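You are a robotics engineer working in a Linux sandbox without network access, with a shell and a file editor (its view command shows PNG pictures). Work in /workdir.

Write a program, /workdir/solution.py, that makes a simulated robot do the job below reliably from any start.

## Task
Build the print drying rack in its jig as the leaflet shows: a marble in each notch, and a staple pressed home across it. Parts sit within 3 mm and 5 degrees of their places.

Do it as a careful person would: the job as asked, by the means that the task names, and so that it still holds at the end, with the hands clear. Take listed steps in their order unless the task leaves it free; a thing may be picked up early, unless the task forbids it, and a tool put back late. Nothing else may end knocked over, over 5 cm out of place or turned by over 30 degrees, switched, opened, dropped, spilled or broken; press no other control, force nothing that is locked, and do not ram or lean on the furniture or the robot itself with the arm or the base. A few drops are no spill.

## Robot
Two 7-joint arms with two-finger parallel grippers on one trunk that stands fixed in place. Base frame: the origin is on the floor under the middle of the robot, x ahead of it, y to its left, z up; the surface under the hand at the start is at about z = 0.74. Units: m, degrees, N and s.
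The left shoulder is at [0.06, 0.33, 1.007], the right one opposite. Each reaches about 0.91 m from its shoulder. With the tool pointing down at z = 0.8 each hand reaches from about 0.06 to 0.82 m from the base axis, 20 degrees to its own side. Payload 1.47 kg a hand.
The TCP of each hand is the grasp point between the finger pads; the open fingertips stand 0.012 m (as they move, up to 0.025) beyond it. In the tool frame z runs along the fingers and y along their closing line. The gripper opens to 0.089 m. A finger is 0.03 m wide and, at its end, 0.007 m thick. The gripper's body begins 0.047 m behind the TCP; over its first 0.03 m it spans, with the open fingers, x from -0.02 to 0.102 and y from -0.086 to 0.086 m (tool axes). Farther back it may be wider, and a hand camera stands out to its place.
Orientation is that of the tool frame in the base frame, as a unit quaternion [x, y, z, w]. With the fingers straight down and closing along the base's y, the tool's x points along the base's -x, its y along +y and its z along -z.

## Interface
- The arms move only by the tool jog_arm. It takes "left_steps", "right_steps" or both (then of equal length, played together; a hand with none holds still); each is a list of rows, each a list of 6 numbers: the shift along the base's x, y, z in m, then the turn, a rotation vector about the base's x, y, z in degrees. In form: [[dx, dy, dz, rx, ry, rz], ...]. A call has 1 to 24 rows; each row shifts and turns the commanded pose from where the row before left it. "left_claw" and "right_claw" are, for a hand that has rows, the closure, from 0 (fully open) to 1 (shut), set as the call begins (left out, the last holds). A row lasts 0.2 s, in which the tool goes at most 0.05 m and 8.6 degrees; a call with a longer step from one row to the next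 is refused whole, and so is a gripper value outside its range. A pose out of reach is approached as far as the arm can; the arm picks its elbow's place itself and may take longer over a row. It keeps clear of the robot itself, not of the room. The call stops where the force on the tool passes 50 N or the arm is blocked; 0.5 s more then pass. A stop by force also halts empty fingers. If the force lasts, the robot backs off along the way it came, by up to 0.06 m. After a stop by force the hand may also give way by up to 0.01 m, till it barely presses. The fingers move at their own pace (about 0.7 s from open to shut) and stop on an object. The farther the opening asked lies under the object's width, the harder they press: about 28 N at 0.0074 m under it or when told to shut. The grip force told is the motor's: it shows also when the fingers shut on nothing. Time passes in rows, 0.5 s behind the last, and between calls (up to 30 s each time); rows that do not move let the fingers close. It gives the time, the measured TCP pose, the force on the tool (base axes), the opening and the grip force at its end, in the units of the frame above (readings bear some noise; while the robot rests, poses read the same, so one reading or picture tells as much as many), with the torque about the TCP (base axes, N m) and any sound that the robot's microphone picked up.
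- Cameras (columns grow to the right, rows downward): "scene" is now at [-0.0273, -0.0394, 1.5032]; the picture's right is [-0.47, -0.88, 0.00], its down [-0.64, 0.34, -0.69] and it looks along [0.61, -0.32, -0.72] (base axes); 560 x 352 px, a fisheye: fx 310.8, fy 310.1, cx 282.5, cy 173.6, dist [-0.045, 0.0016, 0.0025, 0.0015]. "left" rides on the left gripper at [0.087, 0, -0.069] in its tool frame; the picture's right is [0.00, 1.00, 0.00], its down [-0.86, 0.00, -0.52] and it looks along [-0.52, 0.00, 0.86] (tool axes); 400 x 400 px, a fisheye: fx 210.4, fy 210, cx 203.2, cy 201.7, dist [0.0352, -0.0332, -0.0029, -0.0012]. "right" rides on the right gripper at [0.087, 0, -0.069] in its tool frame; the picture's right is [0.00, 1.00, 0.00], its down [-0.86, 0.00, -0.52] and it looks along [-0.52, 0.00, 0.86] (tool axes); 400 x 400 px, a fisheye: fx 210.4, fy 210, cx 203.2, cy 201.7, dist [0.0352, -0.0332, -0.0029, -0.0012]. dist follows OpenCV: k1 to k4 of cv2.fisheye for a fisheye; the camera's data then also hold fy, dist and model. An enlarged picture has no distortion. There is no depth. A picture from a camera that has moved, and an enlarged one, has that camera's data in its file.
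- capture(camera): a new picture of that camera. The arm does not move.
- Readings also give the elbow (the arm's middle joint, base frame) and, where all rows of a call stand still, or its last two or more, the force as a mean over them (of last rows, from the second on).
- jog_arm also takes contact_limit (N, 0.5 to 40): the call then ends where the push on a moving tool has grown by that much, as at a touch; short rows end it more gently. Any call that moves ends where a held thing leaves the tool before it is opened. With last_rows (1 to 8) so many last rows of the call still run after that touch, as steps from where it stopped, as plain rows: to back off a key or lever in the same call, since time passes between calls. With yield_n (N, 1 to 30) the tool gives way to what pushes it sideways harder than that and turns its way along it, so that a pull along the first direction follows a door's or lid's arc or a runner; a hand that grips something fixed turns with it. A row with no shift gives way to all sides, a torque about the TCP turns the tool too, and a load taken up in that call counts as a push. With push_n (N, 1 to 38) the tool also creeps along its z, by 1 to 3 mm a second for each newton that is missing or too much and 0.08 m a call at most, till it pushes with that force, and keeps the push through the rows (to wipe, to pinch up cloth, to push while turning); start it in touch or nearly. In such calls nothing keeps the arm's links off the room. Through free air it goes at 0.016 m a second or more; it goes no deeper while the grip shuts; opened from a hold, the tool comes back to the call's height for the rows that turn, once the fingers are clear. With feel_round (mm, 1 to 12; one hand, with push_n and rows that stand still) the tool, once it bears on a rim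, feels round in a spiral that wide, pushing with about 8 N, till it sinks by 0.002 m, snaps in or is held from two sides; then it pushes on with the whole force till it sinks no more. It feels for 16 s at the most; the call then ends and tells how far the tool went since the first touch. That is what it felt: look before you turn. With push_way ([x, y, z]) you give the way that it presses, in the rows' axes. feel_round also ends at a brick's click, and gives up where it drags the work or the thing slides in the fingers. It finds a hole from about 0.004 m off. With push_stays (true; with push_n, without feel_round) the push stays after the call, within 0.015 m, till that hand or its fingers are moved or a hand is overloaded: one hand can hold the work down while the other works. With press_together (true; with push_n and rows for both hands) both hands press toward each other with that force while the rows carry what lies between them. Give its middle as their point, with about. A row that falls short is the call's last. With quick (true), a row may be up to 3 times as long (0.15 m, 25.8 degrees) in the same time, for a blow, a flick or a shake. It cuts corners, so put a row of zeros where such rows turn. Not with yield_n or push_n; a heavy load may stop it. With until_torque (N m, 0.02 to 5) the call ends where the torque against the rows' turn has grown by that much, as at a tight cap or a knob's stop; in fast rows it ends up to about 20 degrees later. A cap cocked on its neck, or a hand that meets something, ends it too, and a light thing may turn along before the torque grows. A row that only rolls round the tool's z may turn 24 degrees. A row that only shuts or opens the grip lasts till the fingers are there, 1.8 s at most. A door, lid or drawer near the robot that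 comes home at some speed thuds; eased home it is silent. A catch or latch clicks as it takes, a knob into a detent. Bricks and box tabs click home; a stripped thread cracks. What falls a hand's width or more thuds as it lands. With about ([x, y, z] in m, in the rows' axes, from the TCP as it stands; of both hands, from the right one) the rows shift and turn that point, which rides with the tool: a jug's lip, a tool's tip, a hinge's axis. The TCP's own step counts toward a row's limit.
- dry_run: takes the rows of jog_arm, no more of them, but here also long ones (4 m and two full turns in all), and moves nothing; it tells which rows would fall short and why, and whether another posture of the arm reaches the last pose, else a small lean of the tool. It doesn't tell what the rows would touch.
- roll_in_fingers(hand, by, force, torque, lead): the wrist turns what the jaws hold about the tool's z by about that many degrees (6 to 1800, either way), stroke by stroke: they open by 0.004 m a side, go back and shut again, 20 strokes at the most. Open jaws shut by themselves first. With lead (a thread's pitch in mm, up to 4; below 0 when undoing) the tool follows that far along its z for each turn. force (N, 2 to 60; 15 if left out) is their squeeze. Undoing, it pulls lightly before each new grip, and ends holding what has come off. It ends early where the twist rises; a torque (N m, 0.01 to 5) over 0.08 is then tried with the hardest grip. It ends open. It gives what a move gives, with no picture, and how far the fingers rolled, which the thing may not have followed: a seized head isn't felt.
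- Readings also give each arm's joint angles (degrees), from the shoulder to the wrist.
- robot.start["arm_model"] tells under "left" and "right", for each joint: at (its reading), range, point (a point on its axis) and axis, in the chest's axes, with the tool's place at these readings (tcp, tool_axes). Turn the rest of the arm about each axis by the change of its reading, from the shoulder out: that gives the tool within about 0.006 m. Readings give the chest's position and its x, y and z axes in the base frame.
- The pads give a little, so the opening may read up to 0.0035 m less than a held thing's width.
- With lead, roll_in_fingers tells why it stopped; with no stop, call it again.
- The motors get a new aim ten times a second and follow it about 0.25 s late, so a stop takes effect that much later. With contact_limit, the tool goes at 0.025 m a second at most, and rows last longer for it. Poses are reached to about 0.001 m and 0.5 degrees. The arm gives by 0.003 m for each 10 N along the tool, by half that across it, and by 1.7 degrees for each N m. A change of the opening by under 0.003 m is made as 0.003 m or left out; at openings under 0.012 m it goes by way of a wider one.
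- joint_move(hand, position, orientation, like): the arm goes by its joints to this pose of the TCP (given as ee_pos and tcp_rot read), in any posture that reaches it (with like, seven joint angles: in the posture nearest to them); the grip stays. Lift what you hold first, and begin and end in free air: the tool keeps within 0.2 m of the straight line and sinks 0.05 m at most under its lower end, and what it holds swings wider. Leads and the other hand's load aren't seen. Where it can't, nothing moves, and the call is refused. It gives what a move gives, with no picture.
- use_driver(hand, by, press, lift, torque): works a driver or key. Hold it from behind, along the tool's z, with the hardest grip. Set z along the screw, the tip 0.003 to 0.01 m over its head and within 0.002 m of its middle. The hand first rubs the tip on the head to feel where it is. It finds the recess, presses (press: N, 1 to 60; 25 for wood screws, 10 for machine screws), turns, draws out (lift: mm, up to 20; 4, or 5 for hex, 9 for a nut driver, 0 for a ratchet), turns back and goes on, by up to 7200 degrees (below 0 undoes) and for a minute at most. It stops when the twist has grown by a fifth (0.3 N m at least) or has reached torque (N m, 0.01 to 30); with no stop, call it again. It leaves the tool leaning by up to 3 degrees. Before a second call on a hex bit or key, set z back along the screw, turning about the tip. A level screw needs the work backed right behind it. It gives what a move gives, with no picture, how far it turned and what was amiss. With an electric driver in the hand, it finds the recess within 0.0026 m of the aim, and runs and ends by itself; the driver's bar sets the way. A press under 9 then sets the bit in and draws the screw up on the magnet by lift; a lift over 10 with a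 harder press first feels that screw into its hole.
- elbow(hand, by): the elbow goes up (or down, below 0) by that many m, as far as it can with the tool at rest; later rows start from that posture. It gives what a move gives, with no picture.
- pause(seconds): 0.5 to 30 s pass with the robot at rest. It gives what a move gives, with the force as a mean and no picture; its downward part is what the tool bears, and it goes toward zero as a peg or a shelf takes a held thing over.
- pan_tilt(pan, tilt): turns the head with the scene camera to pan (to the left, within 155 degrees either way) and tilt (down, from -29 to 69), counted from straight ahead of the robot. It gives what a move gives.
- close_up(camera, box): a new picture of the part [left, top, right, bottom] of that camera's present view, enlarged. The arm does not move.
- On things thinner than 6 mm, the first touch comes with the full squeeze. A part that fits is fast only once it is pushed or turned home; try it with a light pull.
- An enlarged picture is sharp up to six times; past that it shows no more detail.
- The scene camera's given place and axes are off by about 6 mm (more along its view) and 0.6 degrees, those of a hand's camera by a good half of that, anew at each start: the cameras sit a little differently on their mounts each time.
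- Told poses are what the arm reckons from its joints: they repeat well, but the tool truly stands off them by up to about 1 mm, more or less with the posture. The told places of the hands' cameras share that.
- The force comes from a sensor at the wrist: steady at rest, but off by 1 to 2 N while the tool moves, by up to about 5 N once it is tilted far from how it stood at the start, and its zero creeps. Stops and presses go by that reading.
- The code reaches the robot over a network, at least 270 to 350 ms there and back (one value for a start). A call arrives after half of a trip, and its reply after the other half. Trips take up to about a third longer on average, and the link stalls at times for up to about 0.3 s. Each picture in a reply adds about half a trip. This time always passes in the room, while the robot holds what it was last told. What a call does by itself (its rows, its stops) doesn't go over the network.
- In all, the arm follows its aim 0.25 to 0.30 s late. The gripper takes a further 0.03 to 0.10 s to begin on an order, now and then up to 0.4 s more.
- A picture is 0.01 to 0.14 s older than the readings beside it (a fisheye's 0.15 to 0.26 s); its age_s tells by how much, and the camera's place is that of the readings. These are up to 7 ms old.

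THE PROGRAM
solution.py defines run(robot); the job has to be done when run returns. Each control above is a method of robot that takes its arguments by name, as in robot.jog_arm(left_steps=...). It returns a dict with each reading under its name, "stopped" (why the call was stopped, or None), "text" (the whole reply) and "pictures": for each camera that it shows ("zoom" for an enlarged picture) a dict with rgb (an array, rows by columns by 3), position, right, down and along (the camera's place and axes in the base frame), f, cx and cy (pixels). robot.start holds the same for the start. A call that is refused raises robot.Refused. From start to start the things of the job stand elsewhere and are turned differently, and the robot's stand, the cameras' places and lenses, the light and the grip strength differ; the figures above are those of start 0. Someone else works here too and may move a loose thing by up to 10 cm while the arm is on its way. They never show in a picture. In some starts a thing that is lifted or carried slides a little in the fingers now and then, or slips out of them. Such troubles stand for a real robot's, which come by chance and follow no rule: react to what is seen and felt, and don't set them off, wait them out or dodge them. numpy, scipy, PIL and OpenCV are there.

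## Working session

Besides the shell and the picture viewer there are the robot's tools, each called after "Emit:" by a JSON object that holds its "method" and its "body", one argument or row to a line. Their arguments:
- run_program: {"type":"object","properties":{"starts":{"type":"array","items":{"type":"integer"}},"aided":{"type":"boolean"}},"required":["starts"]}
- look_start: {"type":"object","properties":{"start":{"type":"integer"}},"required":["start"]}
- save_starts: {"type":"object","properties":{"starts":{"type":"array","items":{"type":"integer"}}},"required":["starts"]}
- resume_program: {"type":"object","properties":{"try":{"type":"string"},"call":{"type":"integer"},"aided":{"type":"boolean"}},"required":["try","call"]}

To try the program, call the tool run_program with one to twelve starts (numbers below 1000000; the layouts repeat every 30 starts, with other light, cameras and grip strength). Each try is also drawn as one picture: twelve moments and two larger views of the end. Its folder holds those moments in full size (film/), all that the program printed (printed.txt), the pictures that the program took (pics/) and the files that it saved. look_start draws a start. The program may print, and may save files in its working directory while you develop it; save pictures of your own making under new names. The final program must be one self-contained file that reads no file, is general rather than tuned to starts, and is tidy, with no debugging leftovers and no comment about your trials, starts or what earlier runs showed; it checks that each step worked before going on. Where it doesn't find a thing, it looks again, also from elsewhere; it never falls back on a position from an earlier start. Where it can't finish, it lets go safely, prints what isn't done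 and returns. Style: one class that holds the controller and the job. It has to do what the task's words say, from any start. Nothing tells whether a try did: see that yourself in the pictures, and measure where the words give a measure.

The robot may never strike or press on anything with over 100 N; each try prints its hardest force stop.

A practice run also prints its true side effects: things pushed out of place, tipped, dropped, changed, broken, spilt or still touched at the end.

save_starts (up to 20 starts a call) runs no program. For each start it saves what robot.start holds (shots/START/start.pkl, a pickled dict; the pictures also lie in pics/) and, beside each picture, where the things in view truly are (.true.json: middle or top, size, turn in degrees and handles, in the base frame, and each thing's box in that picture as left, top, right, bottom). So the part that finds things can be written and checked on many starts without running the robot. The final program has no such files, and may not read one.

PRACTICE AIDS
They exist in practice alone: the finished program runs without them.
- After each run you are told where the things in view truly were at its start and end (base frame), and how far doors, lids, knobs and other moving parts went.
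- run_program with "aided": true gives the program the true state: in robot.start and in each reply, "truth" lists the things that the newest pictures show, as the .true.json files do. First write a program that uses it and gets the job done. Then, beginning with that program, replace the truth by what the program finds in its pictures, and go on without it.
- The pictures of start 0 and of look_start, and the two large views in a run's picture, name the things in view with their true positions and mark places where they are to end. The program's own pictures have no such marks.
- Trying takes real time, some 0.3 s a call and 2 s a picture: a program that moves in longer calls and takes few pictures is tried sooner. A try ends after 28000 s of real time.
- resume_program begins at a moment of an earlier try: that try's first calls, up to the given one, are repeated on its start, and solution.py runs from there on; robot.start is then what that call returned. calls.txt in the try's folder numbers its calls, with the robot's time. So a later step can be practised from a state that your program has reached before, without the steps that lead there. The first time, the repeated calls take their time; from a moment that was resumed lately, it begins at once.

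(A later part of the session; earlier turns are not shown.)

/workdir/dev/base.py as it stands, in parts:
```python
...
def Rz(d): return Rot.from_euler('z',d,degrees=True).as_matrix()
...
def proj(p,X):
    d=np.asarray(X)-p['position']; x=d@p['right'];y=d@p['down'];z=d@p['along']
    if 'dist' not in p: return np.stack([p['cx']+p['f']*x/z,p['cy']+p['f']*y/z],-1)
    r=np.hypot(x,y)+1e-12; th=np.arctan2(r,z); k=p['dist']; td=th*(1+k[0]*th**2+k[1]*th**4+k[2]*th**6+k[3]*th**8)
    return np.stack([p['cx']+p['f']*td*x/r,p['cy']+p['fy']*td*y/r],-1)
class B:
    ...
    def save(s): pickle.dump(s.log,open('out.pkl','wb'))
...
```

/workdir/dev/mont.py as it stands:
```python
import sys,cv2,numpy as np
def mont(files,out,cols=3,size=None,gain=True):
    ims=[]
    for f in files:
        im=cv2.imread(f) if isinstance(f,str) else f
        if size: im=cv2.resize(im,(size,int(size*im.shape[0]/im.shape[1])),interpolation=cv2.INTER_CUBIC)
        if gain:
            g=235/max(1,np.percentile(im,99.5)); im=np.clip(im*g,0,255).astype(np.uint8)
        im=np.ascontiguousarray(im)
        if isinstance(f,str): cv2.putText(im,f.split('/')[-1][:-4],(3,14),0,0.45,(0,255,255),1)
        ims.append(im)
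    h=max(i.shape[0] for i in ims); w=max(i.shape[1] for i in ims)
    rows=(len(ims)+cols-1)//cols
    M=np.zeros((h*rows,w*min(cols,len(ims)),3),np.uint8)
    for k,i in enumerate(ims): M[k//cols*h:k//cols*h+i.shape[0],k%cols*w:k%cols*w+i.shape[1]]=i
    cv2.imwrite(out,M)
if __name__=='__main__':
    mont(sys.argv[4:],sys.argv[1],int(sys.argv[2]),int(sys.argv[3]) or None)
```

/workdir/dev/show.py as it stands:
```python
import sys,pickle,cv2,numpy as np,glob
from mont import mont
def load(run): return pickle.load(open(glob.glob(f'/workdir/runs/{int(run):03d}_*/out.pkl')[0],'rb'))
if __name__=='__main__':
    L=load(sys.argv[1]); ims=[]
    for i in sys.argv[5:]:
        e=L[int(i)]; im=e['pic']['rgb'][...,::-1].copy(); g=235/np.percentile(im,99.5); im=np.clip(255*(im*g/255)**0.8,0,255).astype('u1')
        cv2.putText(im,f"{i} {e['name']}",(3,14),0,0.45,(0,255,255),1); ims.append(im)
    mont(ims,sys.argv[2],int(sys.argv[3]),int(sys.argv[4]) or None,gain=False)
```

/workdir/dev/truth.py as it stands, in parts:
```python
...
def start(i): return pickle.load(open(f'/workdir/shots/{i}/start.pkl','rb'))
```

View /workdir/dev/a.png

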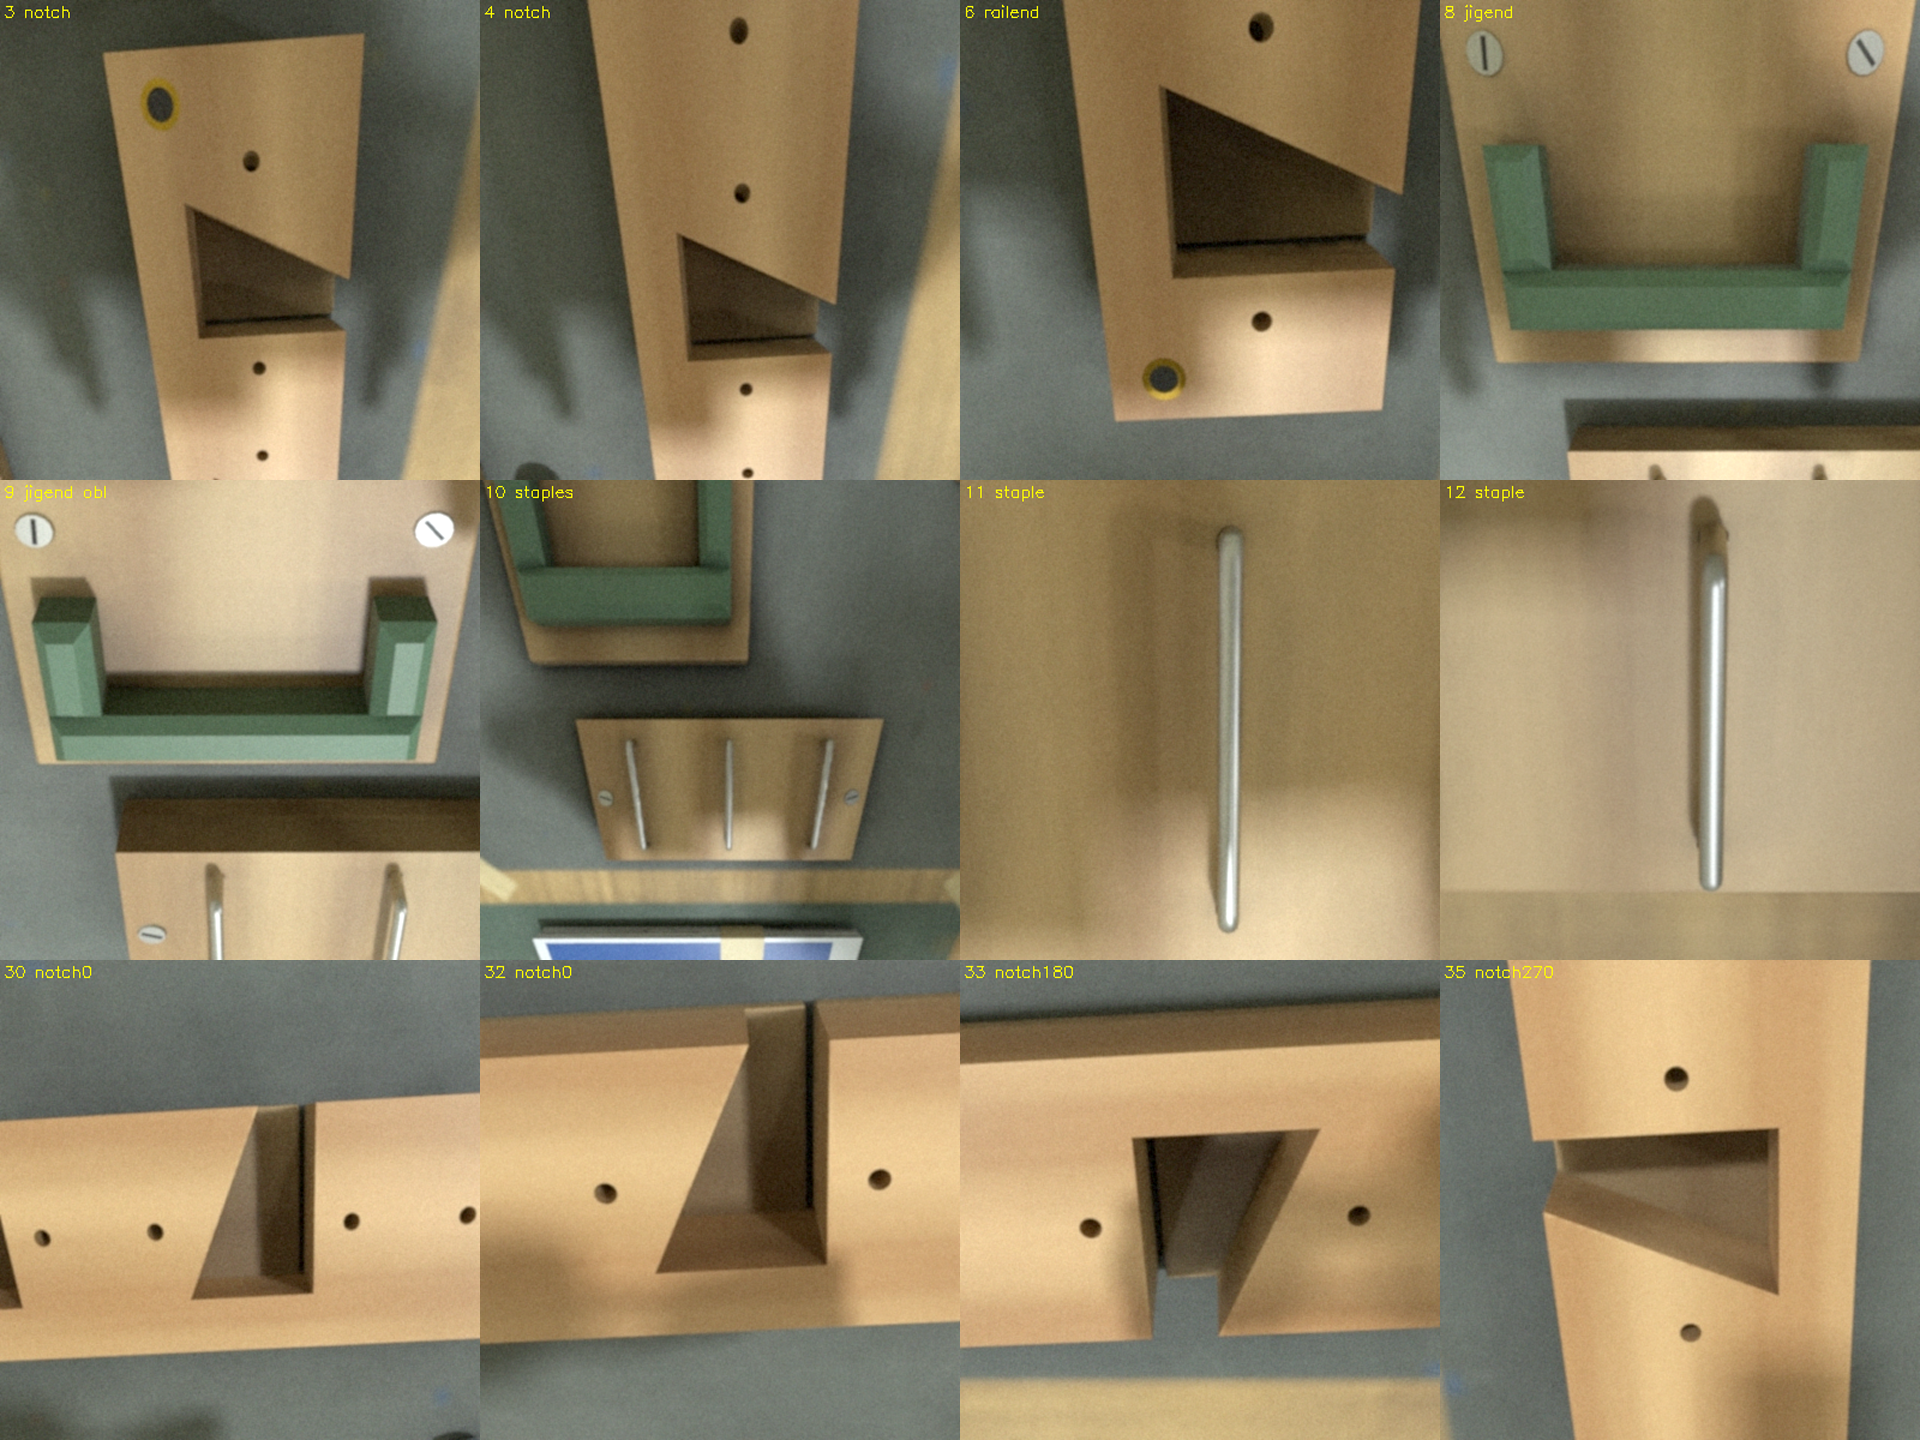

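View /workdir/dev/b.png

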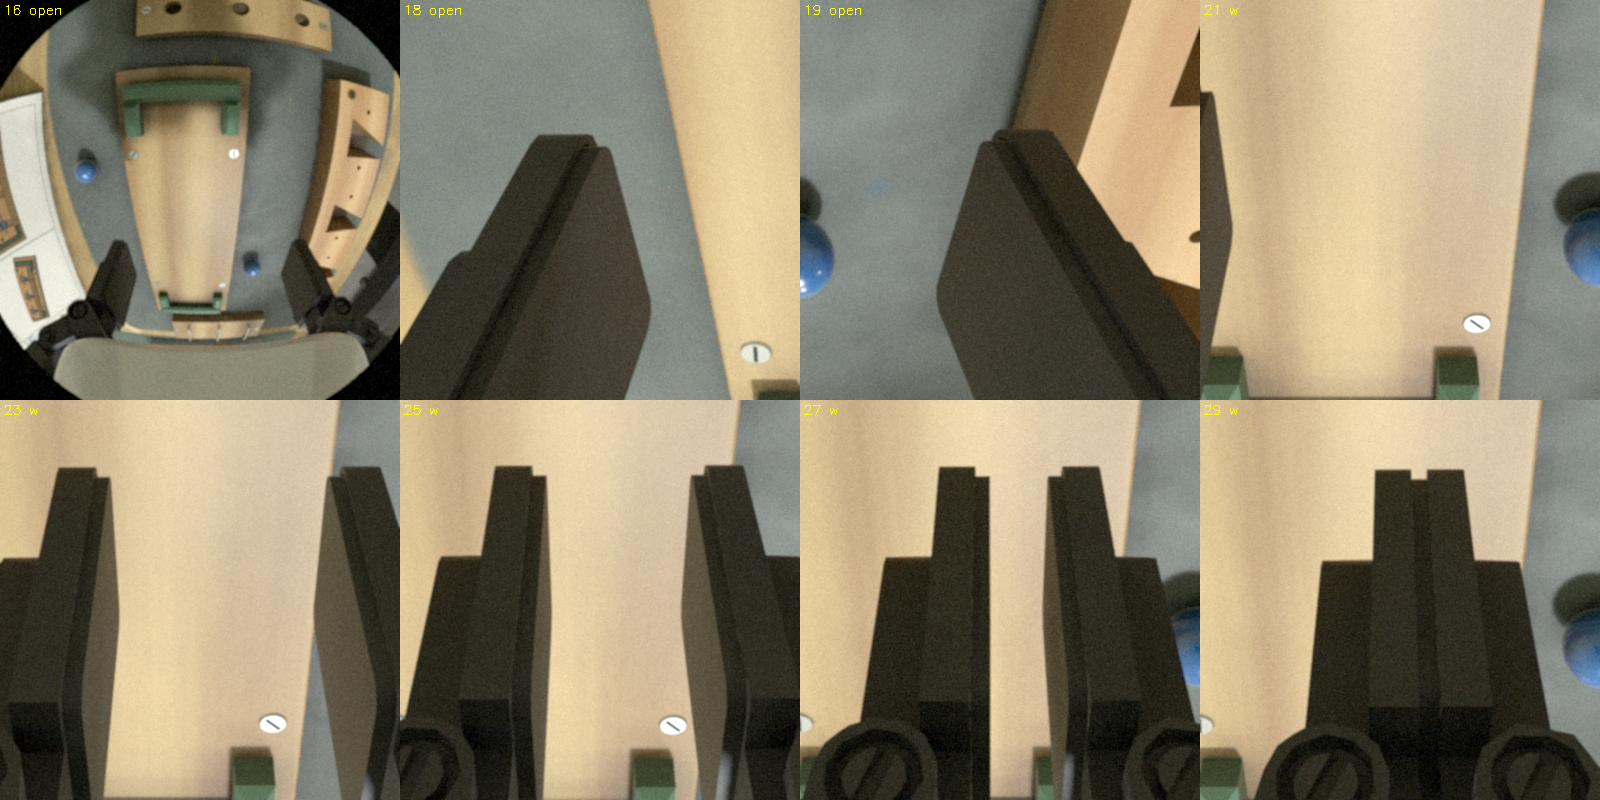

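```bash
cd /workdir/dev; cat > ba.py <<'E'
import numpy as np,cv2
from show import load
from base import *
from scipy.optimize import least_squares
def corr(p,m):
    A=np.stack([p['right'],p['down'],p['along']],1); U,_,V=np.linalg.svd(A); A=U@V
    q=dict(p); q['position']=p['position']+A@m[:3]; A=A@Rot.from_rotvec(m[3:6]).as_matrix()
    q['right'],q['down'],q['along']=A.T
    if len(m)>6: q['f']=p['f']*(1+m[6])
    return q
def ray(p,uv):
    d=p['along']+p['right']*(uv[0]-p['cx'])/p['f']+p['down']*(uv[1]-p['cy'])/p['f']; return d/np.linalg.norm(d)
def onz(p,uv,z):
    d=ray(p,uv); return p['position']+d*(z-p['position'][2])/d[2]
def hole(p,uv,r=18):
    g=p['rgb'][...,0].astype('f4'); x,y=int(uv[0]),int(uv[1]); x0,y0=max(0,x-r),max(0,y-r)
    w=g[y0:y+r+1,x0:x+r+1]; w=cv2.resize(w,None,fx=8,fy=8,interpolation=cv2.INTER_CUBIC)
    bg=np.percentile(w,70); m=(w<bg*0.74).astype('u1')
    c=max(cv2.findContours(m,0,1)[0],key=cv2.contourArea); e=cv2.fitEllipse(c)
    return np.array([x0+(e[0][0]+.5)/8-.5,y0+(e[0][1]+.5)/8-.5]),max(e[1])/8
def corner(p,uv):
    g=p['rgb'].astype('f4').mean(2); c=cv2.cornerSubPix(g,np.array([[uv]],'f4'),(5,5),(1,1),(3,30,0.01))[0,0]
    return c if np.linalg.norm(c-uv)<2.5 else np.array(uv)
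def solve(L,obs,z0=0.766,m0=None):
    names=sorted({n for i,n,uv,w in obs if sum(o[1]==n for o in obs)>1})
    O=[o for o in obs if o[1] in names]
    X0=[next(onz(L[i]['pic'],uv,z0) for i,n,uv,w in O if n==k) for k in names]
    def res(x):
        m=x[:7] if m0 is None else m0
        C={i:corr(L[i]['pic'],m) for i in {o[0] for o in O}}; X=x[7:].reshape(-1,3)
        return np.concatenate([w*(proj(C[i],X[names.index(n)])-uv)/C[i]['f']*np.linalg.norm(X[names.index(n)]-C[i]['position'])*1e3 for i,n,uv,w in O]+[x[:3]*30,x[3:6]*10,x[6:7]*10])
    r=least_squares(res,np.r_[np.zeros(7),np.ravel(X0)],x_scale=1e-3)
    print('mount',r.x[:3]*1e3,np.degrees(r.x[3:6]),r.x[6],'rms mm',np.sqrt(np.mean(r.fun**2)))
    return r.x[:7],dict(zip(names,r.x[7:].reshape(-1,3))),r.fun,O
if __name__=='__main__':
    L=load(4)
    D={3:((0,0),dict(A=(104,53),B=(365,34),E1=(160,104),H6=(251,161),H5=(259,368),H4=(262,455),BW3=(185,204),MS3=(350,279),BS3=(200,339),MT3=(346,330))),
    4:((480,0),dict(H5=(738,31),H4=(741,193),H3=(746,389),BW=(677,233),MS=(836,304),BS=(688,361),MT=(831,352),fMT=(814,336))),
    6:((960,0),dict(H2=(1261,27),H1=(1262,321),BW1=(1160,86),MS1=(1403,195),BS1=(1172,279),MT1=(1395,268),C=(1116,421),D=(1382,409),E0=(1164,379))),
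    32:((480,960),dict(H4=(605,1193),H3=(879,1179),MS=(748,1045),MT=(829,1041),BW=(656,1273),BS=(826,1263),fMS=(745,1011),fMT=(805,1008),fBW=(688,1214),fBS=(806,1208))),
    33:((960,960),dict(H3=(1090,1228),H4=(1359,1216),BS=(1132,1138),BW=(1321,1129),MT=(1152,1339),MS=(1221,1336),fMT=(1167,1276),fMS=(1217,1274))),
    35:((1440,960),dict(H3=(1676,1079),H4=(1690,1333),MT=(1533,1141),BS=(1779,1128),MS=(1543,1212),BW=(1778,1295),fMS=(1559,1172),fBW=(1764,1242))),
    30:((0,960),dict(H5=(42,1238),H4=(155,1232),H3=(351,1221),H2=(467,1215),MS=(257,1107),MT=(315,1104),BW=(191,1299),BS=(313,1292),fBS=(299,1271),fBW=(206,1276)))}
    obs=[]
    for i,(o,d) in D.items():
        p=L[i]['pic']
        for n,uv in d.items():
            uv=(np.array(uv)-o+.5)/1.2-.5
            if n[0]=='H':
                uv,dia=hole(p,uv); print(i,n,'dia',round(dia/p['f']*((onz(p,uv,.766)-p['position'])@p['along'])*1e3,2),end='; ')
            elif n[0] not in 'Ef': uv=corner(p,uv)
            obs.append((i,n,uv,1 if n[0]=='H' else .6))
    m,X,f,O=solve(L,obs)
    zt=np.mean([X[k][2] for k in('H3','H4','H5','BS','BW')])
    for i,n,uv,w in obs:
        if n not in X: X[n]=onz(corr(L[i]['pic'],m),uv,zt)
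    c=np.mean([X[k] for k in 'ABCD'],0); d=X['H6']-X['H1']; yaw=np.degrees(np.arctan2(d[1],d[0])); print(c,yaw)
    for n in sorted(X): print(n,((X[n]-c)@Rz(yaw)*1e3).round(2),end='; ')
    print()
    for i in D: print(i,np.mean([f[2*k:2*k+2] for k,o in enumerate(O) if o[0]==i],0))
    np.save('m4.npy',m)
E
python3 ba.py
```

```text
3 H6 dia 5.19; 3 H5 dia 4.26; 3 H4 dia 4.07; 4 H5 dia 5.86; 4 H4 dia 5.01; 4 H3 dia 6.76; 6 H2 dia 4.88; 6 H1 dia 4.22; 32 H4 dia 4.12; 32 H3 dia 4.13; 33 H3 dia 4.07; 33 H4 dia 4.18; 35 H3 dia 4.12; 35 H4 dia 4.08; 30 H5 dia 4.58; 30 H4 dia 4.45; 30 H3 dia 4.46; 30 H2 dia 4.7; mount [-3.9975 -0.7004  9.762 ] [1.9149 0.1059 0.4565] 0.020701885905922285 rms mm 0.5991614935206171
[ 0.4395 -0.233   0.7545] -87.23968988599869
A [119.98  28.35   0.  ]; B [120.03 -28.36   0.  ]; BS [-14.68  13.87   0.22]; BS1 [-91.45  13.66   0.  ]; BS3 [60.39 13.95  0.  ]; BW [16.48 13.81  0.04]; BW1 [-59.9   13.74   0.  ]; BW3 [92.04 14.14  0.  ]; C [-119.96   27.52    0.  ]; D [-120.05  -27.51    0.  ]; E0 [-111.28   16.74    0.  ]; E1 [110.84  17.21   0.  ]; H1 [-100.35   -2.94    0.  ]; H2 [-52.23  -2.66  -1.63]; H3 [-22.82  -1.66  -1.52]; H4 [23.69 -2.72 -0.34]; H5 [51.6  -2.82  1.61]; H6 [99.42 -2.94  0.  ]; MS [ -2.17 -27.21   0.09]; MS1 [-78.76 -28.14   0.  ]; MS3 [ 72.9  -27.89   0.  ]; MT [-14.79 -27.29  -0.04]; MT1 [-91.7  -27.93   0.  ]; MT3 [ 60.31 -27.45   0.  ]; fBS [-12.95  13.27 -23.31]; fBW [ 12.81  12.34 -19.51]; fMS [ -1.85 -26.85 -23.92]; fMT [-13.28 -26.89 -23.75]; 
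3 [0.0424 0.1041]
4 [0.2117 0.0497]
6 [-0.7757 -0.3053]
32 [-0.1984  0.0981]
33 [-0.1596 -0.0304]
35 [ 0.1156 -0.0404]
30 [ 0.0423 -0.1263]
```

```bash
cd /workdir/dev; python3 - <<'E'
s=open('ba.py').read()
a=s.index('def hole'); b=s.index('def corner')
s=s[:a]+'''def hole(p,uv,r=14):
    g=p['rgb'][...,0].astype('f4'); x,y=int(uv[0]),int(uv[1]); x0,y0=max(0,x-r),max(0,y-r)
    w=g[y0:y+r+1,x0:x+r+1]; w=cv2.resize(w,None,fx=8,fy=8,interpolation=cv2.INTER_CUBIC)
    bg=np.percentile(w,70); m=(w<bg*0.7).astype('u1')
    cs=[c for c in cv2.findContours(m,0,1)[0] if cv2.pointPolygonTest(c,((uv[0]-x0+.5)*8,(uv[1]-y0+.5)*8),False)>0]
    e=cv2.fitEllipse(cs[0])
    return np.array([x0+(e[0][0]+.5)/8-.5,y0+(e[0][1]+.5)/8-.5]),max(e[1])/8
'''+s[b:]
s=s.replace("x[6:7]*10]","x[6:7]*100,[(np.median(X[:,2])-z0)*1e3*(m0 is None)]]").replace("uv,dia=hole(p,uv); print(","u0=uv; uv,dia=hole(p,uv); print((uv-u0).round(1),")
s+='''    for k,o in enumerate(O):
        if np.abs(f[2*k:2*k+2]).max()>0.3: print(o[:2],f[2*k:2*k+2])
'''
open('ba.py','w').write(s)
E
python3 ba.py; python3 -c "
from show import *
L=load(4)
for i in (3,4,6,32,33,35,30): print(i,{k:v for k,v in L[i]['pic'].items() if k!='rgb'})"
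```

```text
[-0.2  0.1] 3 H6 dia 5.09; [-0.4 -0.3] 3 H5 dia 4.1; [-0.   0.1] 3 H4 dia 3.93; [ 0.3 -0.3] 4 H5 dia 5.76; [0.5 0.1] 4 H4 dia 4.91; [-0.4 -0.3] 4 H3 dia 4.08; [-0.4  0.1] 6 H2 dia 4.78; [-0.6 -0.2] 6 H1 dia 4.09; [0.3 0. ] 32 H4 dia 4.03; [0.3 0.1] 32 H3 dia 4.05; [ 0.2 -0.3] 33 H3 dia 4.0; [-0.4 -0.7] 33 H4 dia 4.07; [-0.  -0.6] 35 H3 dia 4.05; [ 0.2 -0.7] 35 H4 dia 3.97; [ 0.2 -0.1] 30 H5 dia 4.45; [ 0.  -0.2] 30 H4 dia 4.35; [0.1 0.2] 30 H3 dia 4.38; [ 0.2 -0.1] 30 H2 dia 4.61; mount [-3.6252  0.986  -0.6562] [ 0.1473 -0.0718  0.3618] -0.0006547246141628125 rms mm 0.16220029769023503
[ 0.4395 -0.2333  0.7661] -87.1803933086227
A [120.27  28.05   0.  ]; B [120.14 -28.11   0.  ]; BS [-14.94  14.04  -0.13]; BS1 [-90.95  13.84   0.  ]; BS3 [61.15 14.08  0.  ]; BW [16.82 13.93  0.05]; BW1 [-59.2   13.84   0.  ]; BW3 [92.79 14.1   0.  ]; C [-120.19   28.09    0.  ]; D [-120.22  -28.04    0.  ]; E0 [-111.22   17.05    0.  ]; E1 [111.31  17.05   0.  ]; H1 [-100.04   -2.96    0.  ]; H2 [-51.93  -2.97   0.48]; H3 [-24.09  -2.8   -0.13]; H4 [24.01 -2.89 -0.08]; H5 [52.11 -2.95  0.29]; H6 [100.03  -2.96   0.  ]; MS [ -2.19 -27.84   0.15]; MS1 [-78.13 -28.27   0.  ]; MS3 [ 73.67 -27.98   0.  ]; MT [-15.02 -27.95  -0.05]; MT1 [-91.21 -28.18   0.  ]; MT3 [ 61.03 -27.62   0.  ]; fBS [-13.07  12.96 -20.95]; fBW [ 12.8   12.16 -17.8 ]; fMS [ -2.11 -27.46 -22.21]; fMT [-13.44 -27.23 -22.39]; 
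3 [ 0.1652 -0.0653]
4 [-0.0128 -0.0082]
6 [-0.122  -0.0555]
32 [-0.139   0.0349]
33 [-0.0201  0.0434]
35 [ 0.0087 -0.0711]
30 [0.0901 0.0016]
(32, 'fBW') [-1.0086  0.5184]
(35, 'fBW') [-0.3542 -0.4719]
(30, 'fBW') [ 0.5566 -0.0888]
3 {'position': array([ 0.4392, -0.3161,  0.8983]), 'right': array([-1.0e+00,  3.0e-04,  1.2e-03]), 'down': array([8.000e-04, 8.528e-01, 5.224e-01]), 'along': array([-0.0009,  0.5224, -0.8528]), 'f': 365.1, 'cx': 206.1, 'cy': 428.8, 'age_s': 0.245}
4 {'position': array([ 0.441 , -0.2456,  0.8986]), 'right': array([-1.    ,  0.0014,  0.0031]), 'down': array([0.0028, 0.8565, 0.5161]), 'along': array([-0.0018,  0.5162, -0.8565]), 'f': 366.1, 'cx': 197.5, 'cy': 428.9, 'age_s': 0.236}
6 {'position': array([ 0.4395, -0.1754,  0.8987]), 'right': array([-1.    , -0.005 , -0.0048]), 'down': array([-0.0068,  0.8573,  0.5148]), 'along': array([ 0.0015,  0.5148, -0.8573]), 'f': 577.5, 'cx': 200.5, 'cy': 407.3, 'age_s': 0.232}
32 {'position': array([ 0.372 , -0.2331,  0.8988]), 'right': array([-0.0013,  1.    ,  0.0067]), 'down': array([ 0.855 , -0.0023,  0.5187]), 'along': array([ 0.5187,  0.0063, -0.855 ]), 'f': 701.7, 'cx': 206.1, 'cy': 255.6, 'age_s': 0.231}
33 {'position': array([ 0.5081, -0.2334,  0.8999]), 'right': array([-8.0e-04, -1.0e+00, -3.5e-03]), 'down': array([-0.8576, -0.0011,  0.5144]), 'along': array([-0.5144,  0.0034, -0.8575]), 'f': 707.1, 'cx': 200.4, 'cy': 256.0, 'age_s': 0.223}
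35 {'position': array([ 0.4397, -0.1723,  0.9185]), 'right': array([ 1.0e+00, -4.0e-04,  3.1e-03]), 'down': array([-0.0019, -0.8562,  0.5167]), 'along': array([ 0.0024, -0.5167, -0.8562]), 'f': 758.3, 'cx': 202.6, 'cy': 338.4, 'age_s': 0.24}
30 {'position': array([ 0.4129, -0.2325,  0.919 ]), 'right': array([-0.0028,  1.    , -0.0036]), 'down': array([0.8551, 0.0042, 0.5184]), 'along': array([ 0.5184, -0.0016, -0.8551]), 'f': 489.5, 'cx': 200.4, 'cy': 424.8, 'age_s': 0.228}
```

```bash
cd /workdir/dev; cat > kin.py <<'E'
import numpy as np
from scipy.spatial.transform import Rotation as Rot
def fk(M,q,chest=np.array([0,0,1.007])):
    R=np.eye(3); t=np.zeros(3); P=[];A=[];T=[]
    for p,a,d in zip(np.array(M['point']),np.array(M['axis']),np.array(q)-M['at']):
        P.append(R@p+t+chest); A.append(R@a)
        r=Rot.from_rotvec(a/np.linalg.norm(a)*np.radians(d)).as_matrix()
        t=t+R@(p-r@p); R=R@r
    return np.array(P),np.array(A),R@M['tcp']+t+chest,R@np.array(M['tool_axes']).T
E
python3 -c "
from kin import *; from truth import *
np.set_printoptions(precision=3,suppress=True,linewidth=200)
M=start(3)['arm_model']['right']
for q in ([-32.2, 21.4, 50.6, 123.0, -23.7, 45.2, 122.8],[-28.6, 21.5, 44.1, 118.9, -20.3, 47.1, 117.2],[-29.7, 23.7, 41.6, 116.5, -21.5, 47.4, 114.0],[-14.0, 37.3, 42.8, 103.7, -31.5, 51.4, 133.3],[-43.0, 8.5, 67.1, 138.0, -12.3, 39.5, 123.6],[0,0,0,90,0,90,0],[0,0,0,0,0,0,0]):
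    P,A,t,R=fk(M,q); print(q,'\n',P[2],P[3],P[4],P[6],t,'ax4',A[3],'ax5',A[4],R[:,0])
print(A)
for i in range(30): s=start(i); print(i,s['right_joint angles'],s['right_elbow'],s['left_joint angles'])
"; python3 show.py 4 a.png 3 600 0 37 38
```

```text
[-32.2, 21.4, 50.6, 123.0, -23.7, 45.2, 122.8] 
 [ 0.15  -0.387  1.28 ] [ 0.198 -0.369  1.268] [ 0.461 -0.234  1.078] [ 0.525 -0.192  0.981] [ 0.526 -0.192  0.832] ax4 [-0.271  0.92   0.282] ax5 [ 0.597  0.39  -0.701] [ 0.012 -1.     0.002]
[-28.6, 21.5, 44.1, 118.9, -20.3, 47.1, 117.2] 
 [ 0.154 -0.381  1.28 ] [ 0.203 -0.366  1.266] [ 0.481 -0.251  1.086] [ 0.549 -0.215  0.989] [ 0.549 -0.215  0.839] ax4 [-0.225  0.94   0.255] ax5 [ 0.65  0.34 -0.68] [ 0.006 -1.    -0.001]
[-29.7, 23.7, 41.6, 116.5, -21.5, 47.4, 114.0] 
 [ 0.162 -0.388  1.275] [ 0.211 -0.376  1.259] [ 0.497 -0.278  1.081] [ 0.566 -0.247  0.983] [ 0.566 -0.248  0.834] ax4 [-0.158  0.951  0.267] ax5 [ 0.671  0.301 -0.678] [ 0.006 -1.     0.003]
[-14.0, 37.3, 42.8, 103.7, -31.5, 51.4, 133.3] 
 [ 0.232 -0.373  1.24 ] [ 0.271 -0.346  1.217] [ 0.524 -0.163  1.056] [ 0.579 -0.11   0.959] [ 0.58 -0.11  0.81] ax4 [-0.347  0.843  0.412] ax5 [ 0.571  0.538 -0.62 ] [-0.002 -1.    -0.005]
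[-43.0, 8.5, 67.1, 138.0, -12.3, 39.5, 123.6] 
 [ 0.092 -0.36   1.297] [ 0.139 -0.338  1.294] [ 0.378 -0.2    1.077] [ 0.442 -0.158  0.98 ] [ 0.441 -0.158  0.83 ] ax4 [-0.401  0.906  0.136] ax5 [ 0.528  0.35  -0.773] [-0.003 -1.     0.001]
[0, 0, 0, 90, 0, 90, 0] 
 [ 0.06 -0.33  1.3 ] [ 0.112 -0.33   1.3  ] [ 0.455 -0.33   1.377] [ 0.531 -0.33   1.28 ] [ 0.531 -0.33   1.131] ax4 [-0.  1.  0.] ax5 [1. 0. 0.] [ 1. -0.  0.]
[0, 0, 0, 0, 0, 0, 0] 
 [ 0.06 -0.33  1.3 ] [ 0.112 -0.33   1.3  ] [ 0.035 -0.33   1.642] [-0.041 -0.33   1.739] [-0.041 -0.33   1.889] ax4 [-0.  1.  0.] ax5 [-0. -0.  1.] [-1. -0. -0.]
[[ 0.  0.  1.]
 [-0.  1.  0.]
 [ 0.  0.  1.]
 [-0.  1.  0.]
 [-0. -0.  1.]
 [-0.  1.  0.]
 [-0. -0.  1.]]
0 [-56.5, -23.4, 45.0, 127.6, 17.3, 70.2, 160.0] [0.0459, -0.2409, 1.2911] [52.1, -9.0, -22.7, 116.9, -3.6, 71.4, -149.2]
1 [-60.9, -37.4, 29.3, 124.5, 17.4, 89.3, 143.1] [0.014, -0.1941, 1.2671] [32.6, -7.5, 8.2, 104.9, 1.1, 82.6, -139.4]
2 [-54.7, -48.0, 41.9, 125.2, 29.7, 93.8, 158.4] [-0.0219, -0.153, 1.2321] [29.0, -0.4, 4.3, 108.8, 0.0, 71.6, -146.7]
3 [-67.6, -23.7, 54.7, 117.1, 19.6, 77.8, 160.3] [0.0651, -0.2302, 1.2871] [38.8, -6.7, 2.9, 104.0, 0.3, 82.7, -138.3]
4 [-72.8, -31.6, 42.0, 116.8, 20.6, 87.9, 143.9] [0.058, -0.205, 1.277] [24.8, 7.2, 14.5, 100.3, -1.9, 72.8, -140.2]
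5 [-51.7, -35.4, 39.6, 129.2, 22.0, 80.3, 158.3] [0.0021, -0.2021, 1.269] [23.2, 7.0, 15.8, 102.6, -2.0, 70.8, -140.5]
6 [-68.0, -64.1, 39.2, 136.3, 35.2, 99.5, 138.2] [-0.001, -0.0901, 1.172] [35.2, -8.5, 5.3, 109.0, 0.9, 79.3, -139.7]
7 [-58.2, -40.0, 32.9, 125.6, 20.4, 89.6, 147.9] [0.0029, -0.1842, 1.26] [38.6, -6.8, 2.9, 104.1, 0.4, 82.7, -138.5]
8 [-71.1, -44.3, 41.7, 133.8, 27.8, 83.1, 137.8] [0.0358, -0.152, 1.2439] [30.8, 17.1, 11.0, 80.5, -3.3, 82.7, -138.2]
9 [-64.9, -41.3, 40.2, 121.3, 25.3, 92.3, 148.5] [0.0221, -0.168, 1.254] [39.8, -12.9, -1.5, 111.3, -0.3, 81.7, -141.6]
10 [-66.7, -36.5, 45.1, 122.8, 24.9, 85.2, 149.9] [0.0372, -0.1831, 1.2652] [29.6, 2.2, 5.7, 105.6, -0.2, 72.1, -144.6]
11 [-64.9, -39.5, 48.4, 124.9, 28.6, 84.5, 153.2] [0.0279, -0.169, 1.255] [43.4, -16.8, -6.5, 115.8, -1.9, 80.9, -142.4]
12 [-62.6, -40.8, 40.8, 126.5, 25.4, 87.1, 149.0] [0.016, -0.1711, 1.2549] [27.7, -4.7, 2.8, 108.2, 0.2, 76.5, -149.6]
13 [-64.5, -36.7, 53.7, 124.2, 29.2, 81.0, 157.9] [0.0341, -0.176, 1.2602] [32.7, -6.7, 8.8, 105.9, 1.0, 80.6, -138.7]
14 [-65.9, -34.7, 42.8, 117.6, 22.9, 89.3, 151.1] [0.0381, -0.192, 1.2699] [27.2, 1.5, 7.5, 107.4, -0.2, 71.1, -145.2]
15 [29.2, -16.1, -21.2, 122.0, -6.1, 73.0, -169.6] [0.039, -0.3629, 1.3021] [28.8, -5.3, 1.2, 111.4, 0.1, 73.9, -150.0]
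16 [-54.5, -49.0, 41.6, 127.3, 30.0, 92.9, 157.4] [-0.0249, -0.151, 1.2288] [11.9, 24.2, 27.6, 82.8, -11.3, 75.6, -139.7]
17 [-65.8, -38.3, 41.0, 119.9, 24.1, 90.8, 148.9] [0.0302, -0.179, 1.262] [34.1, -6.4, 7.5, 103.6, 0.8, 82.7, -138.6]
18 [-51.4, -26.3, 43.9, 127.5, 18.9, 72.9, 163.5] [0.029, -0.232, 1.286] [40.2, -7.9, 0.9, 105.2, 0.1, 82.6, -138.9]
19 [-77.8, -23.1, 50.9, 121.2, 18.5, 74.5, 145.6] [0.082, -0.2389, 1.289] [24.8, 5.6, 13.2, 102.6, -1.4, 71.9, -141.6]
20 [-65.0, -39.4, 49.7, 125.8, 29.2, 83.1, 153.6] [0.0291, -0.168, 1.255] [29.4, 0.1, 4.1, 109.9, 0.0, 69.9, -146.5]
21 [-56.1, -24.7, 45.7, 125.0, 18.2, 73.6, 161.6] [0.041, -0.2351, 1.289] [35.8, -9.7, 4.1, 113.7, 0.8, 75.8, -140.3]
22 [-88.1, -66.6, 55.7, 129.7, 50.1, 98.3, 131.7] [0.0949, -0.0711, 1.1501] [24.5, 5.8, 13.3, 105.5, -1.4, 68.9, -141.8]
23 [-65.8, -20.4, 45.3, 118.6, 14.8, 76.5, 154.1] [0.066, -0.2531, 1.2949] [31.4, 11.2, 11.1, 89.8, -2.1, 79.2, -137.3]
24 [-98.9, -40.8, 76.6, 115.5, 40.4, 79.1, 144.4] [0.1391, -0.158, 1.2369] [27.2, -7.0, 1.6, 110.0, 0.2, 76.8, -151.2]
25 [-72.7, -22.7, 41.4, 115.8, 15.0, 81.9, 144.2] [0.07, -0.2459, 1.2922] [28.8, 8.6, 11.6, 97.0, -1.8, 74.5, -139.2]
26 [-70.8, -25.1, 46.7, 111.9, 18.1, 85.9, 151.8] [0.0661, -0.2309, 1.288] [27.4, 0.2, 6.3, 109.1, 0.0, 70.8, -146.4]
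27 [-55.4, -27.6, 43.5, 126.8, 19.2, 74.7, 159.4] [0.032, -0.2259, 1.284] [10.7, 20.2, 27.4, 86.4, -9.4, 75.7, -141.1]
28 [-59.5, -30.1, 43.1, 117.4, 19.8, 85.8, 157.9] [0.033, -0.2139, 1.2802] [29.4, 1.3, 5.2, 106.4, -0.1, 72.4, -145.4]
29 [-63.7, -36.4, 50.0, 120.9, 27.2, 85.2, 157.6] [0.0311, -0.1799, 1.2629] [41.2, -6.9, -11.5, 112.4, -1.4, 74.4, -149.8]
```

View /workdir/dev/a.png

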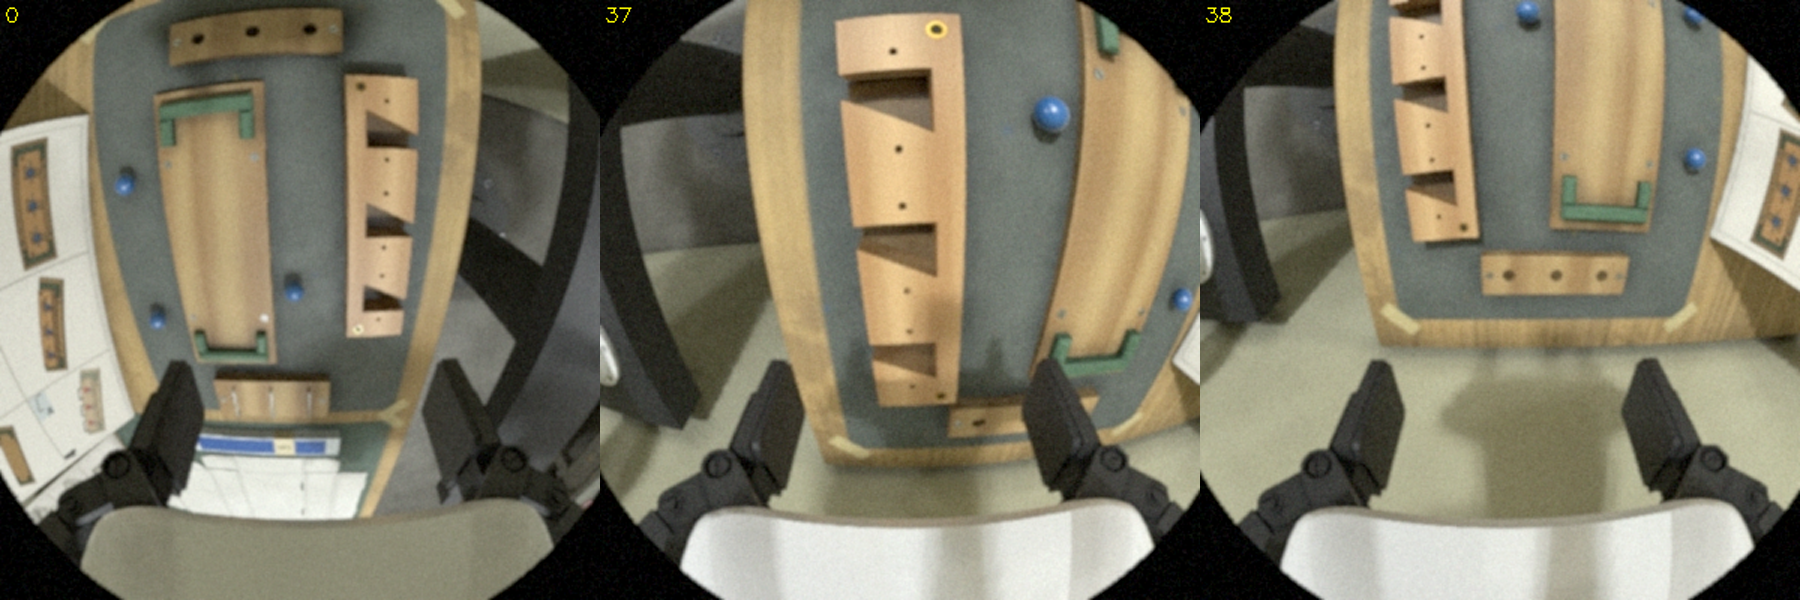

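```bash
cd /workdir/dev; cat > ba2.py <<'E'
from ba import *
L=load(4); m=np.load('m4.npy')
D={8:((1440,0),dict(s1=(1484,52),s2=(1865,52),p1=(1497,362),p2=(1858,360),a1=(1483,146),a2=(1542,146),a3=(1812,145),a4=(1868,145),t1=(1500,166),t2=(1528,166),t3=(1829,165),t4=(1855,165),i1=(1553,268),i2=(1806,267),o1=(1503,269),o2=(1850,267),e1=(1513,329),e2=(1843,328),b1=(1569,451))),
9:((0,480),dict(s1=(34,530),s2=(434,529),p1=(38,763),p2=(435,763),a1=(33,623),a2=(96,622),a3=(375,622),a4=(437,622),t1=(47,644),t2=(77,644),t3=(394,643),t4=(424,643),f1=(41,598),f2=(97,598),f3=(372,597),f4=(430,597),i1=(106,715),i2=(367,715),o1=(52,715),o2=(421,715),e1=(61,760),e2=(414,759),b1=(116,852),s3=(152,934),g1=(107,686),g2=(364,686))),
10:((480,480),dict(p1=(530,661),p2=(748,661),b1=(576,719),b2=(883,719),b3=(608,859),b4=(851,859),s3=(605,798),s4=(852,798),i1=(549,567),i2=(699,567)))}
obs=[]
for i,(o,d) in D.items():
    for n,uv in d.items():
        uv=(np.array(uv)-o+.5)/1.2-.5
        if n[0] in 'pb': uv=corner(L[i]['pic'],uv)
        obs.append((i,n,uv,1))
_,X,f,O=solve(L,obs,0.755,m)
for i,n,uv,w in obs:
    if n not in X: X[n]=onz(corr(L[i]['pic'],m),uv,X['b1'][2] if n[0] in 'bs' else X['p1'][2])
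for n in sorted(X): print(n,((X[n]-[0.58,-0.2,0.74])*1e3).round(1),end='; ')
def top(p,x0,x1,y0,y1,z,res):
    xs=np.arange(x1,x0,-res); ys=np.arange(y1,y0,-res)
    P=np.stack(list(np.meshgrid(xs,ys,indexing='ij'))+[np.full((len(xs),len(ys)),z)],-1); uv=proj(p,P).astype('f4')
    return cv2.remap(p['rgb'],uv[...,0],uv[...,1],cv2.INTER_CUBIC)[...,::-1].copy()
def grid(im,x1,y1,res,step):
    for k in range(100):
        v=int(round(k*step/res))
        if v<im.shape[0]: cv2.line(im,(0,v),(8,v),(0,255,255)); cv2.putText(im,'%.2f'%(x1-k*step),(10,v+4),0,0.35,(0,255,255))
        if v<im.shape[1]: cv2.line(im,(v,0),(v,8),(0,255,255)); cv2.putText(im,'%.2f'%(y1-k*step),(v-15,20),0,0.35,(0,255,255))
    return im
from mont import mont
C=lambda i:corr(L[i]['pic'],m)
mont([grid(top(C(38),0.3,0.9,-0.7,-0.1,0.74,0.001),0.9,-0.1,0.001,0.05),grid(top(C(14),0.43,0.67,-0.5,-0.26,0.755,0.0004),0.67,-0.26,0.0004,0.02),grid(top(C(0),-0.3,0.3,-0.7,-0.1,0.,0.001),0.3,-0.1,0.001,0.05)],'a.png',3)
# fingers
print()
def tool(i,uv,x=0.016):
    p=L[i]['pic']; q=dict(p); q.update(position=np.array([0.0875,0,-0.069]),right=np.array([0,1.,0]),down=np.array([-.856,0,-.517]),along=np.array([-.517,0,.856])); q=corr(q,m)
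    d=ray(q,uv); return ((q['position']+d*(x-q['position'][0])/d[0])*1e3).round(2)
for i,o,pts in [(18,(400,0),[(538,135),(593,135)]),(19,(800,0),[(997,130),(1052,130)]),(23,(0,400),[(59,468),(96,468),(109,478),(342,467),(380,467),(328,478)]),(25,(400,400),[(496,466),(532,466),(546,476),(705,465),(742,465),(691,476)]),(29,(1200,400),[(1375,470),(1411,470),(1427,470),(1464,470)])]:
    print(i,L[i]['state']['right_width'],[list(map(float,tool(i,np.array(u)-o))) for u in pts])
E
python3 ba2.py
```

```text
mount [0. 0. 0.] [0. 0. 0.] 0.0 rms mm 0.3001588807973682
a1 [45.  91.5 17.7]; a2 [32.7 91.5 17.5]; a3 [-23.1  91.5  18. ]; a4 [-35.   91.6  18. ]; b1 [ 35.  161.8  17. ]; b2 [-105.9  162.2   17. ]; b3 [ 33.2 227.3  17. ]; b4 [-105.4  228.1   17. ]; e1 [ 44.5 129.2  17.8]; e2 [-34.8 129.2  17.9]; f1 [45.5 91.7  8.6]; f2 [33.9 91.8  8.6]; f3 [-23.3  91.9   8.6]; f4 [-35.3  91.9   8.6]; g1 [ 34.1 115.6   8.6]; g2 [-23.5 115.9   8.6]; i1 [ 32.4 115.2  18.1]; i2 [-23.9 115.4  18.4]; o1 [ 44.6 115.5  18. ]; o2 [-34.4 115.3  18.8]; p1 [ 52.8 139.8   8.6]; p2 [-43.  140.1   8.3]; s1 [44.2 74.9  9.7]; s2 [-34.1  75.2   9.8]; s3 [ 28.3 195.1  17.1]; s4 [-99.1 195.7  17. ]; t1 [41.8 95.1 19.8]; t2 [35.9 95.1 19.8]; t3 [-26.7  95.1  20.1]; t4 [-32.3  95.2  20.1]; 
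18 0.0888 [[16.0, -51.23, 9.17], [16.0, -45.3, 9.12]]
19 0.0888 [[16.0, 44.75, 8.73], [16.0, 50.98, 8.67]]
23 0.03 [[16.0, -21.87, 21.56], [16.0, -16.84, 21.51], [16.0, -14.9, 19.33], [16.0, 16.52, 21.4], [16.0, 21.66, 21.35], [16.0, 14.29, 19.04]]
25 0.02 [[16.0, -16.89, 21.95], [16.0, -11.98, 21.9], [16.0, -9.98, 19.71], [16.0, 11.56, 21.89], [16.0, 16.59, 21.84], [16.0, 9.41, 19.52]]
29 0.0 [[16.0, -6.11, 20.97], [16.0, -1.25, 20.92], [16.0, 0.91, 20.9], [16.0, 5.9, 20.85]]
```

View /workdir/dev/a.png

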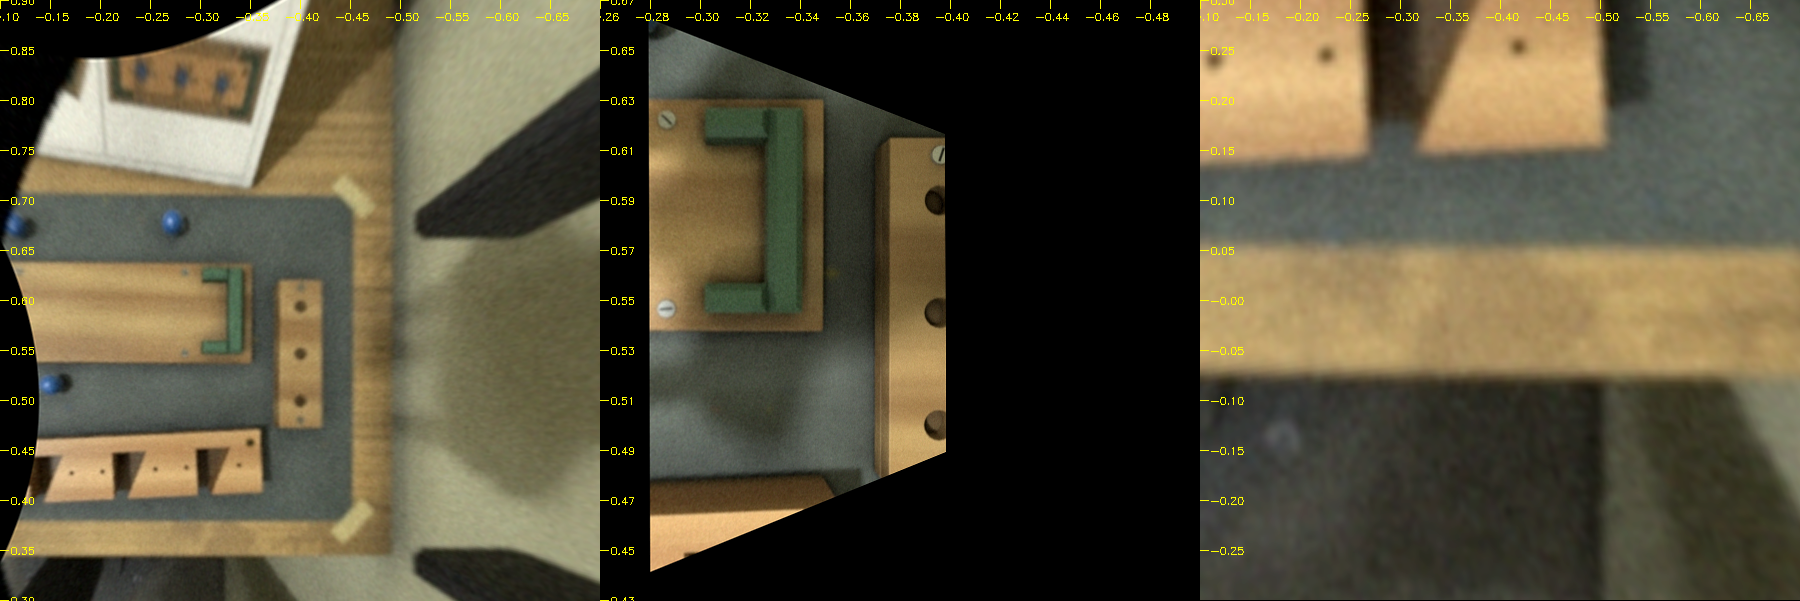

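```bash
cd /workdir/dev; cat > arm.py <<'E'
from kin import *; from truth import *; from base import proj; import cv2
from show import load; from mont import mont
def spheres(P,A):
    n=np.cross(A[3],A[4]); n*=np.sign(n@(P[4]-P[3])); side=-A[3]; w=A[5]
    S=[(P[3]+side*0.085,0.06),(P[3],0.06),(P[3]+side*0.07+n*0.05+A[4]*0.08,0.06),(P[4]-A[4]*0.19+side*0.02,0.06),
       (P[4]-A[4]*0.12,0.05),(P[4]-A[4]*0.06,0.05),(P[4],0.05),(P[4]+w*0.06,0.045),(P[6]+A[6]*-0.05+w*0.03,0.05),(P[6],0.042),(P[6]+A[6]*0.04,0.042)]
    return S
ims=[]
def draw(p,M,qs,box):
    k=3; im=cv2.resize(p['rgb'][...,::-1],None,fx=k,fy=k,interpolation=cv2.INTER_CUBIC)
    for h,q in qs.items():
        P,A,t,R=fk(M[h],q)
        if h=='left': A=A*np.array([-1,1,-1,1,-1,1,-1])[:,None]
        for j,(c,r) in enumerate(spheres(P,A)):
            u=proj(p,c)*k; cv2.circle(im,tuple(u.astype(int)),int(k*p['f']*r/np.linalg.norm(c-p['position'])),(0,0,255)); cv2.putText(im,str(j),tuple(u.astype(int)),0,0.5,(255,0,0))
    return cv2.resize(im,(900,566),interpolation=cv2.INTER_AREA)
for i in (0,3,17,23):
    s=start(i); ims.append(draw(s['pictures']['scene'],s['arm_model'],{h:s[h+'_joint angles'] for h in('left','right')},0))
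mont(ims,'a.png',2)
E
python3 arm.py
```

```text
(no output)
```

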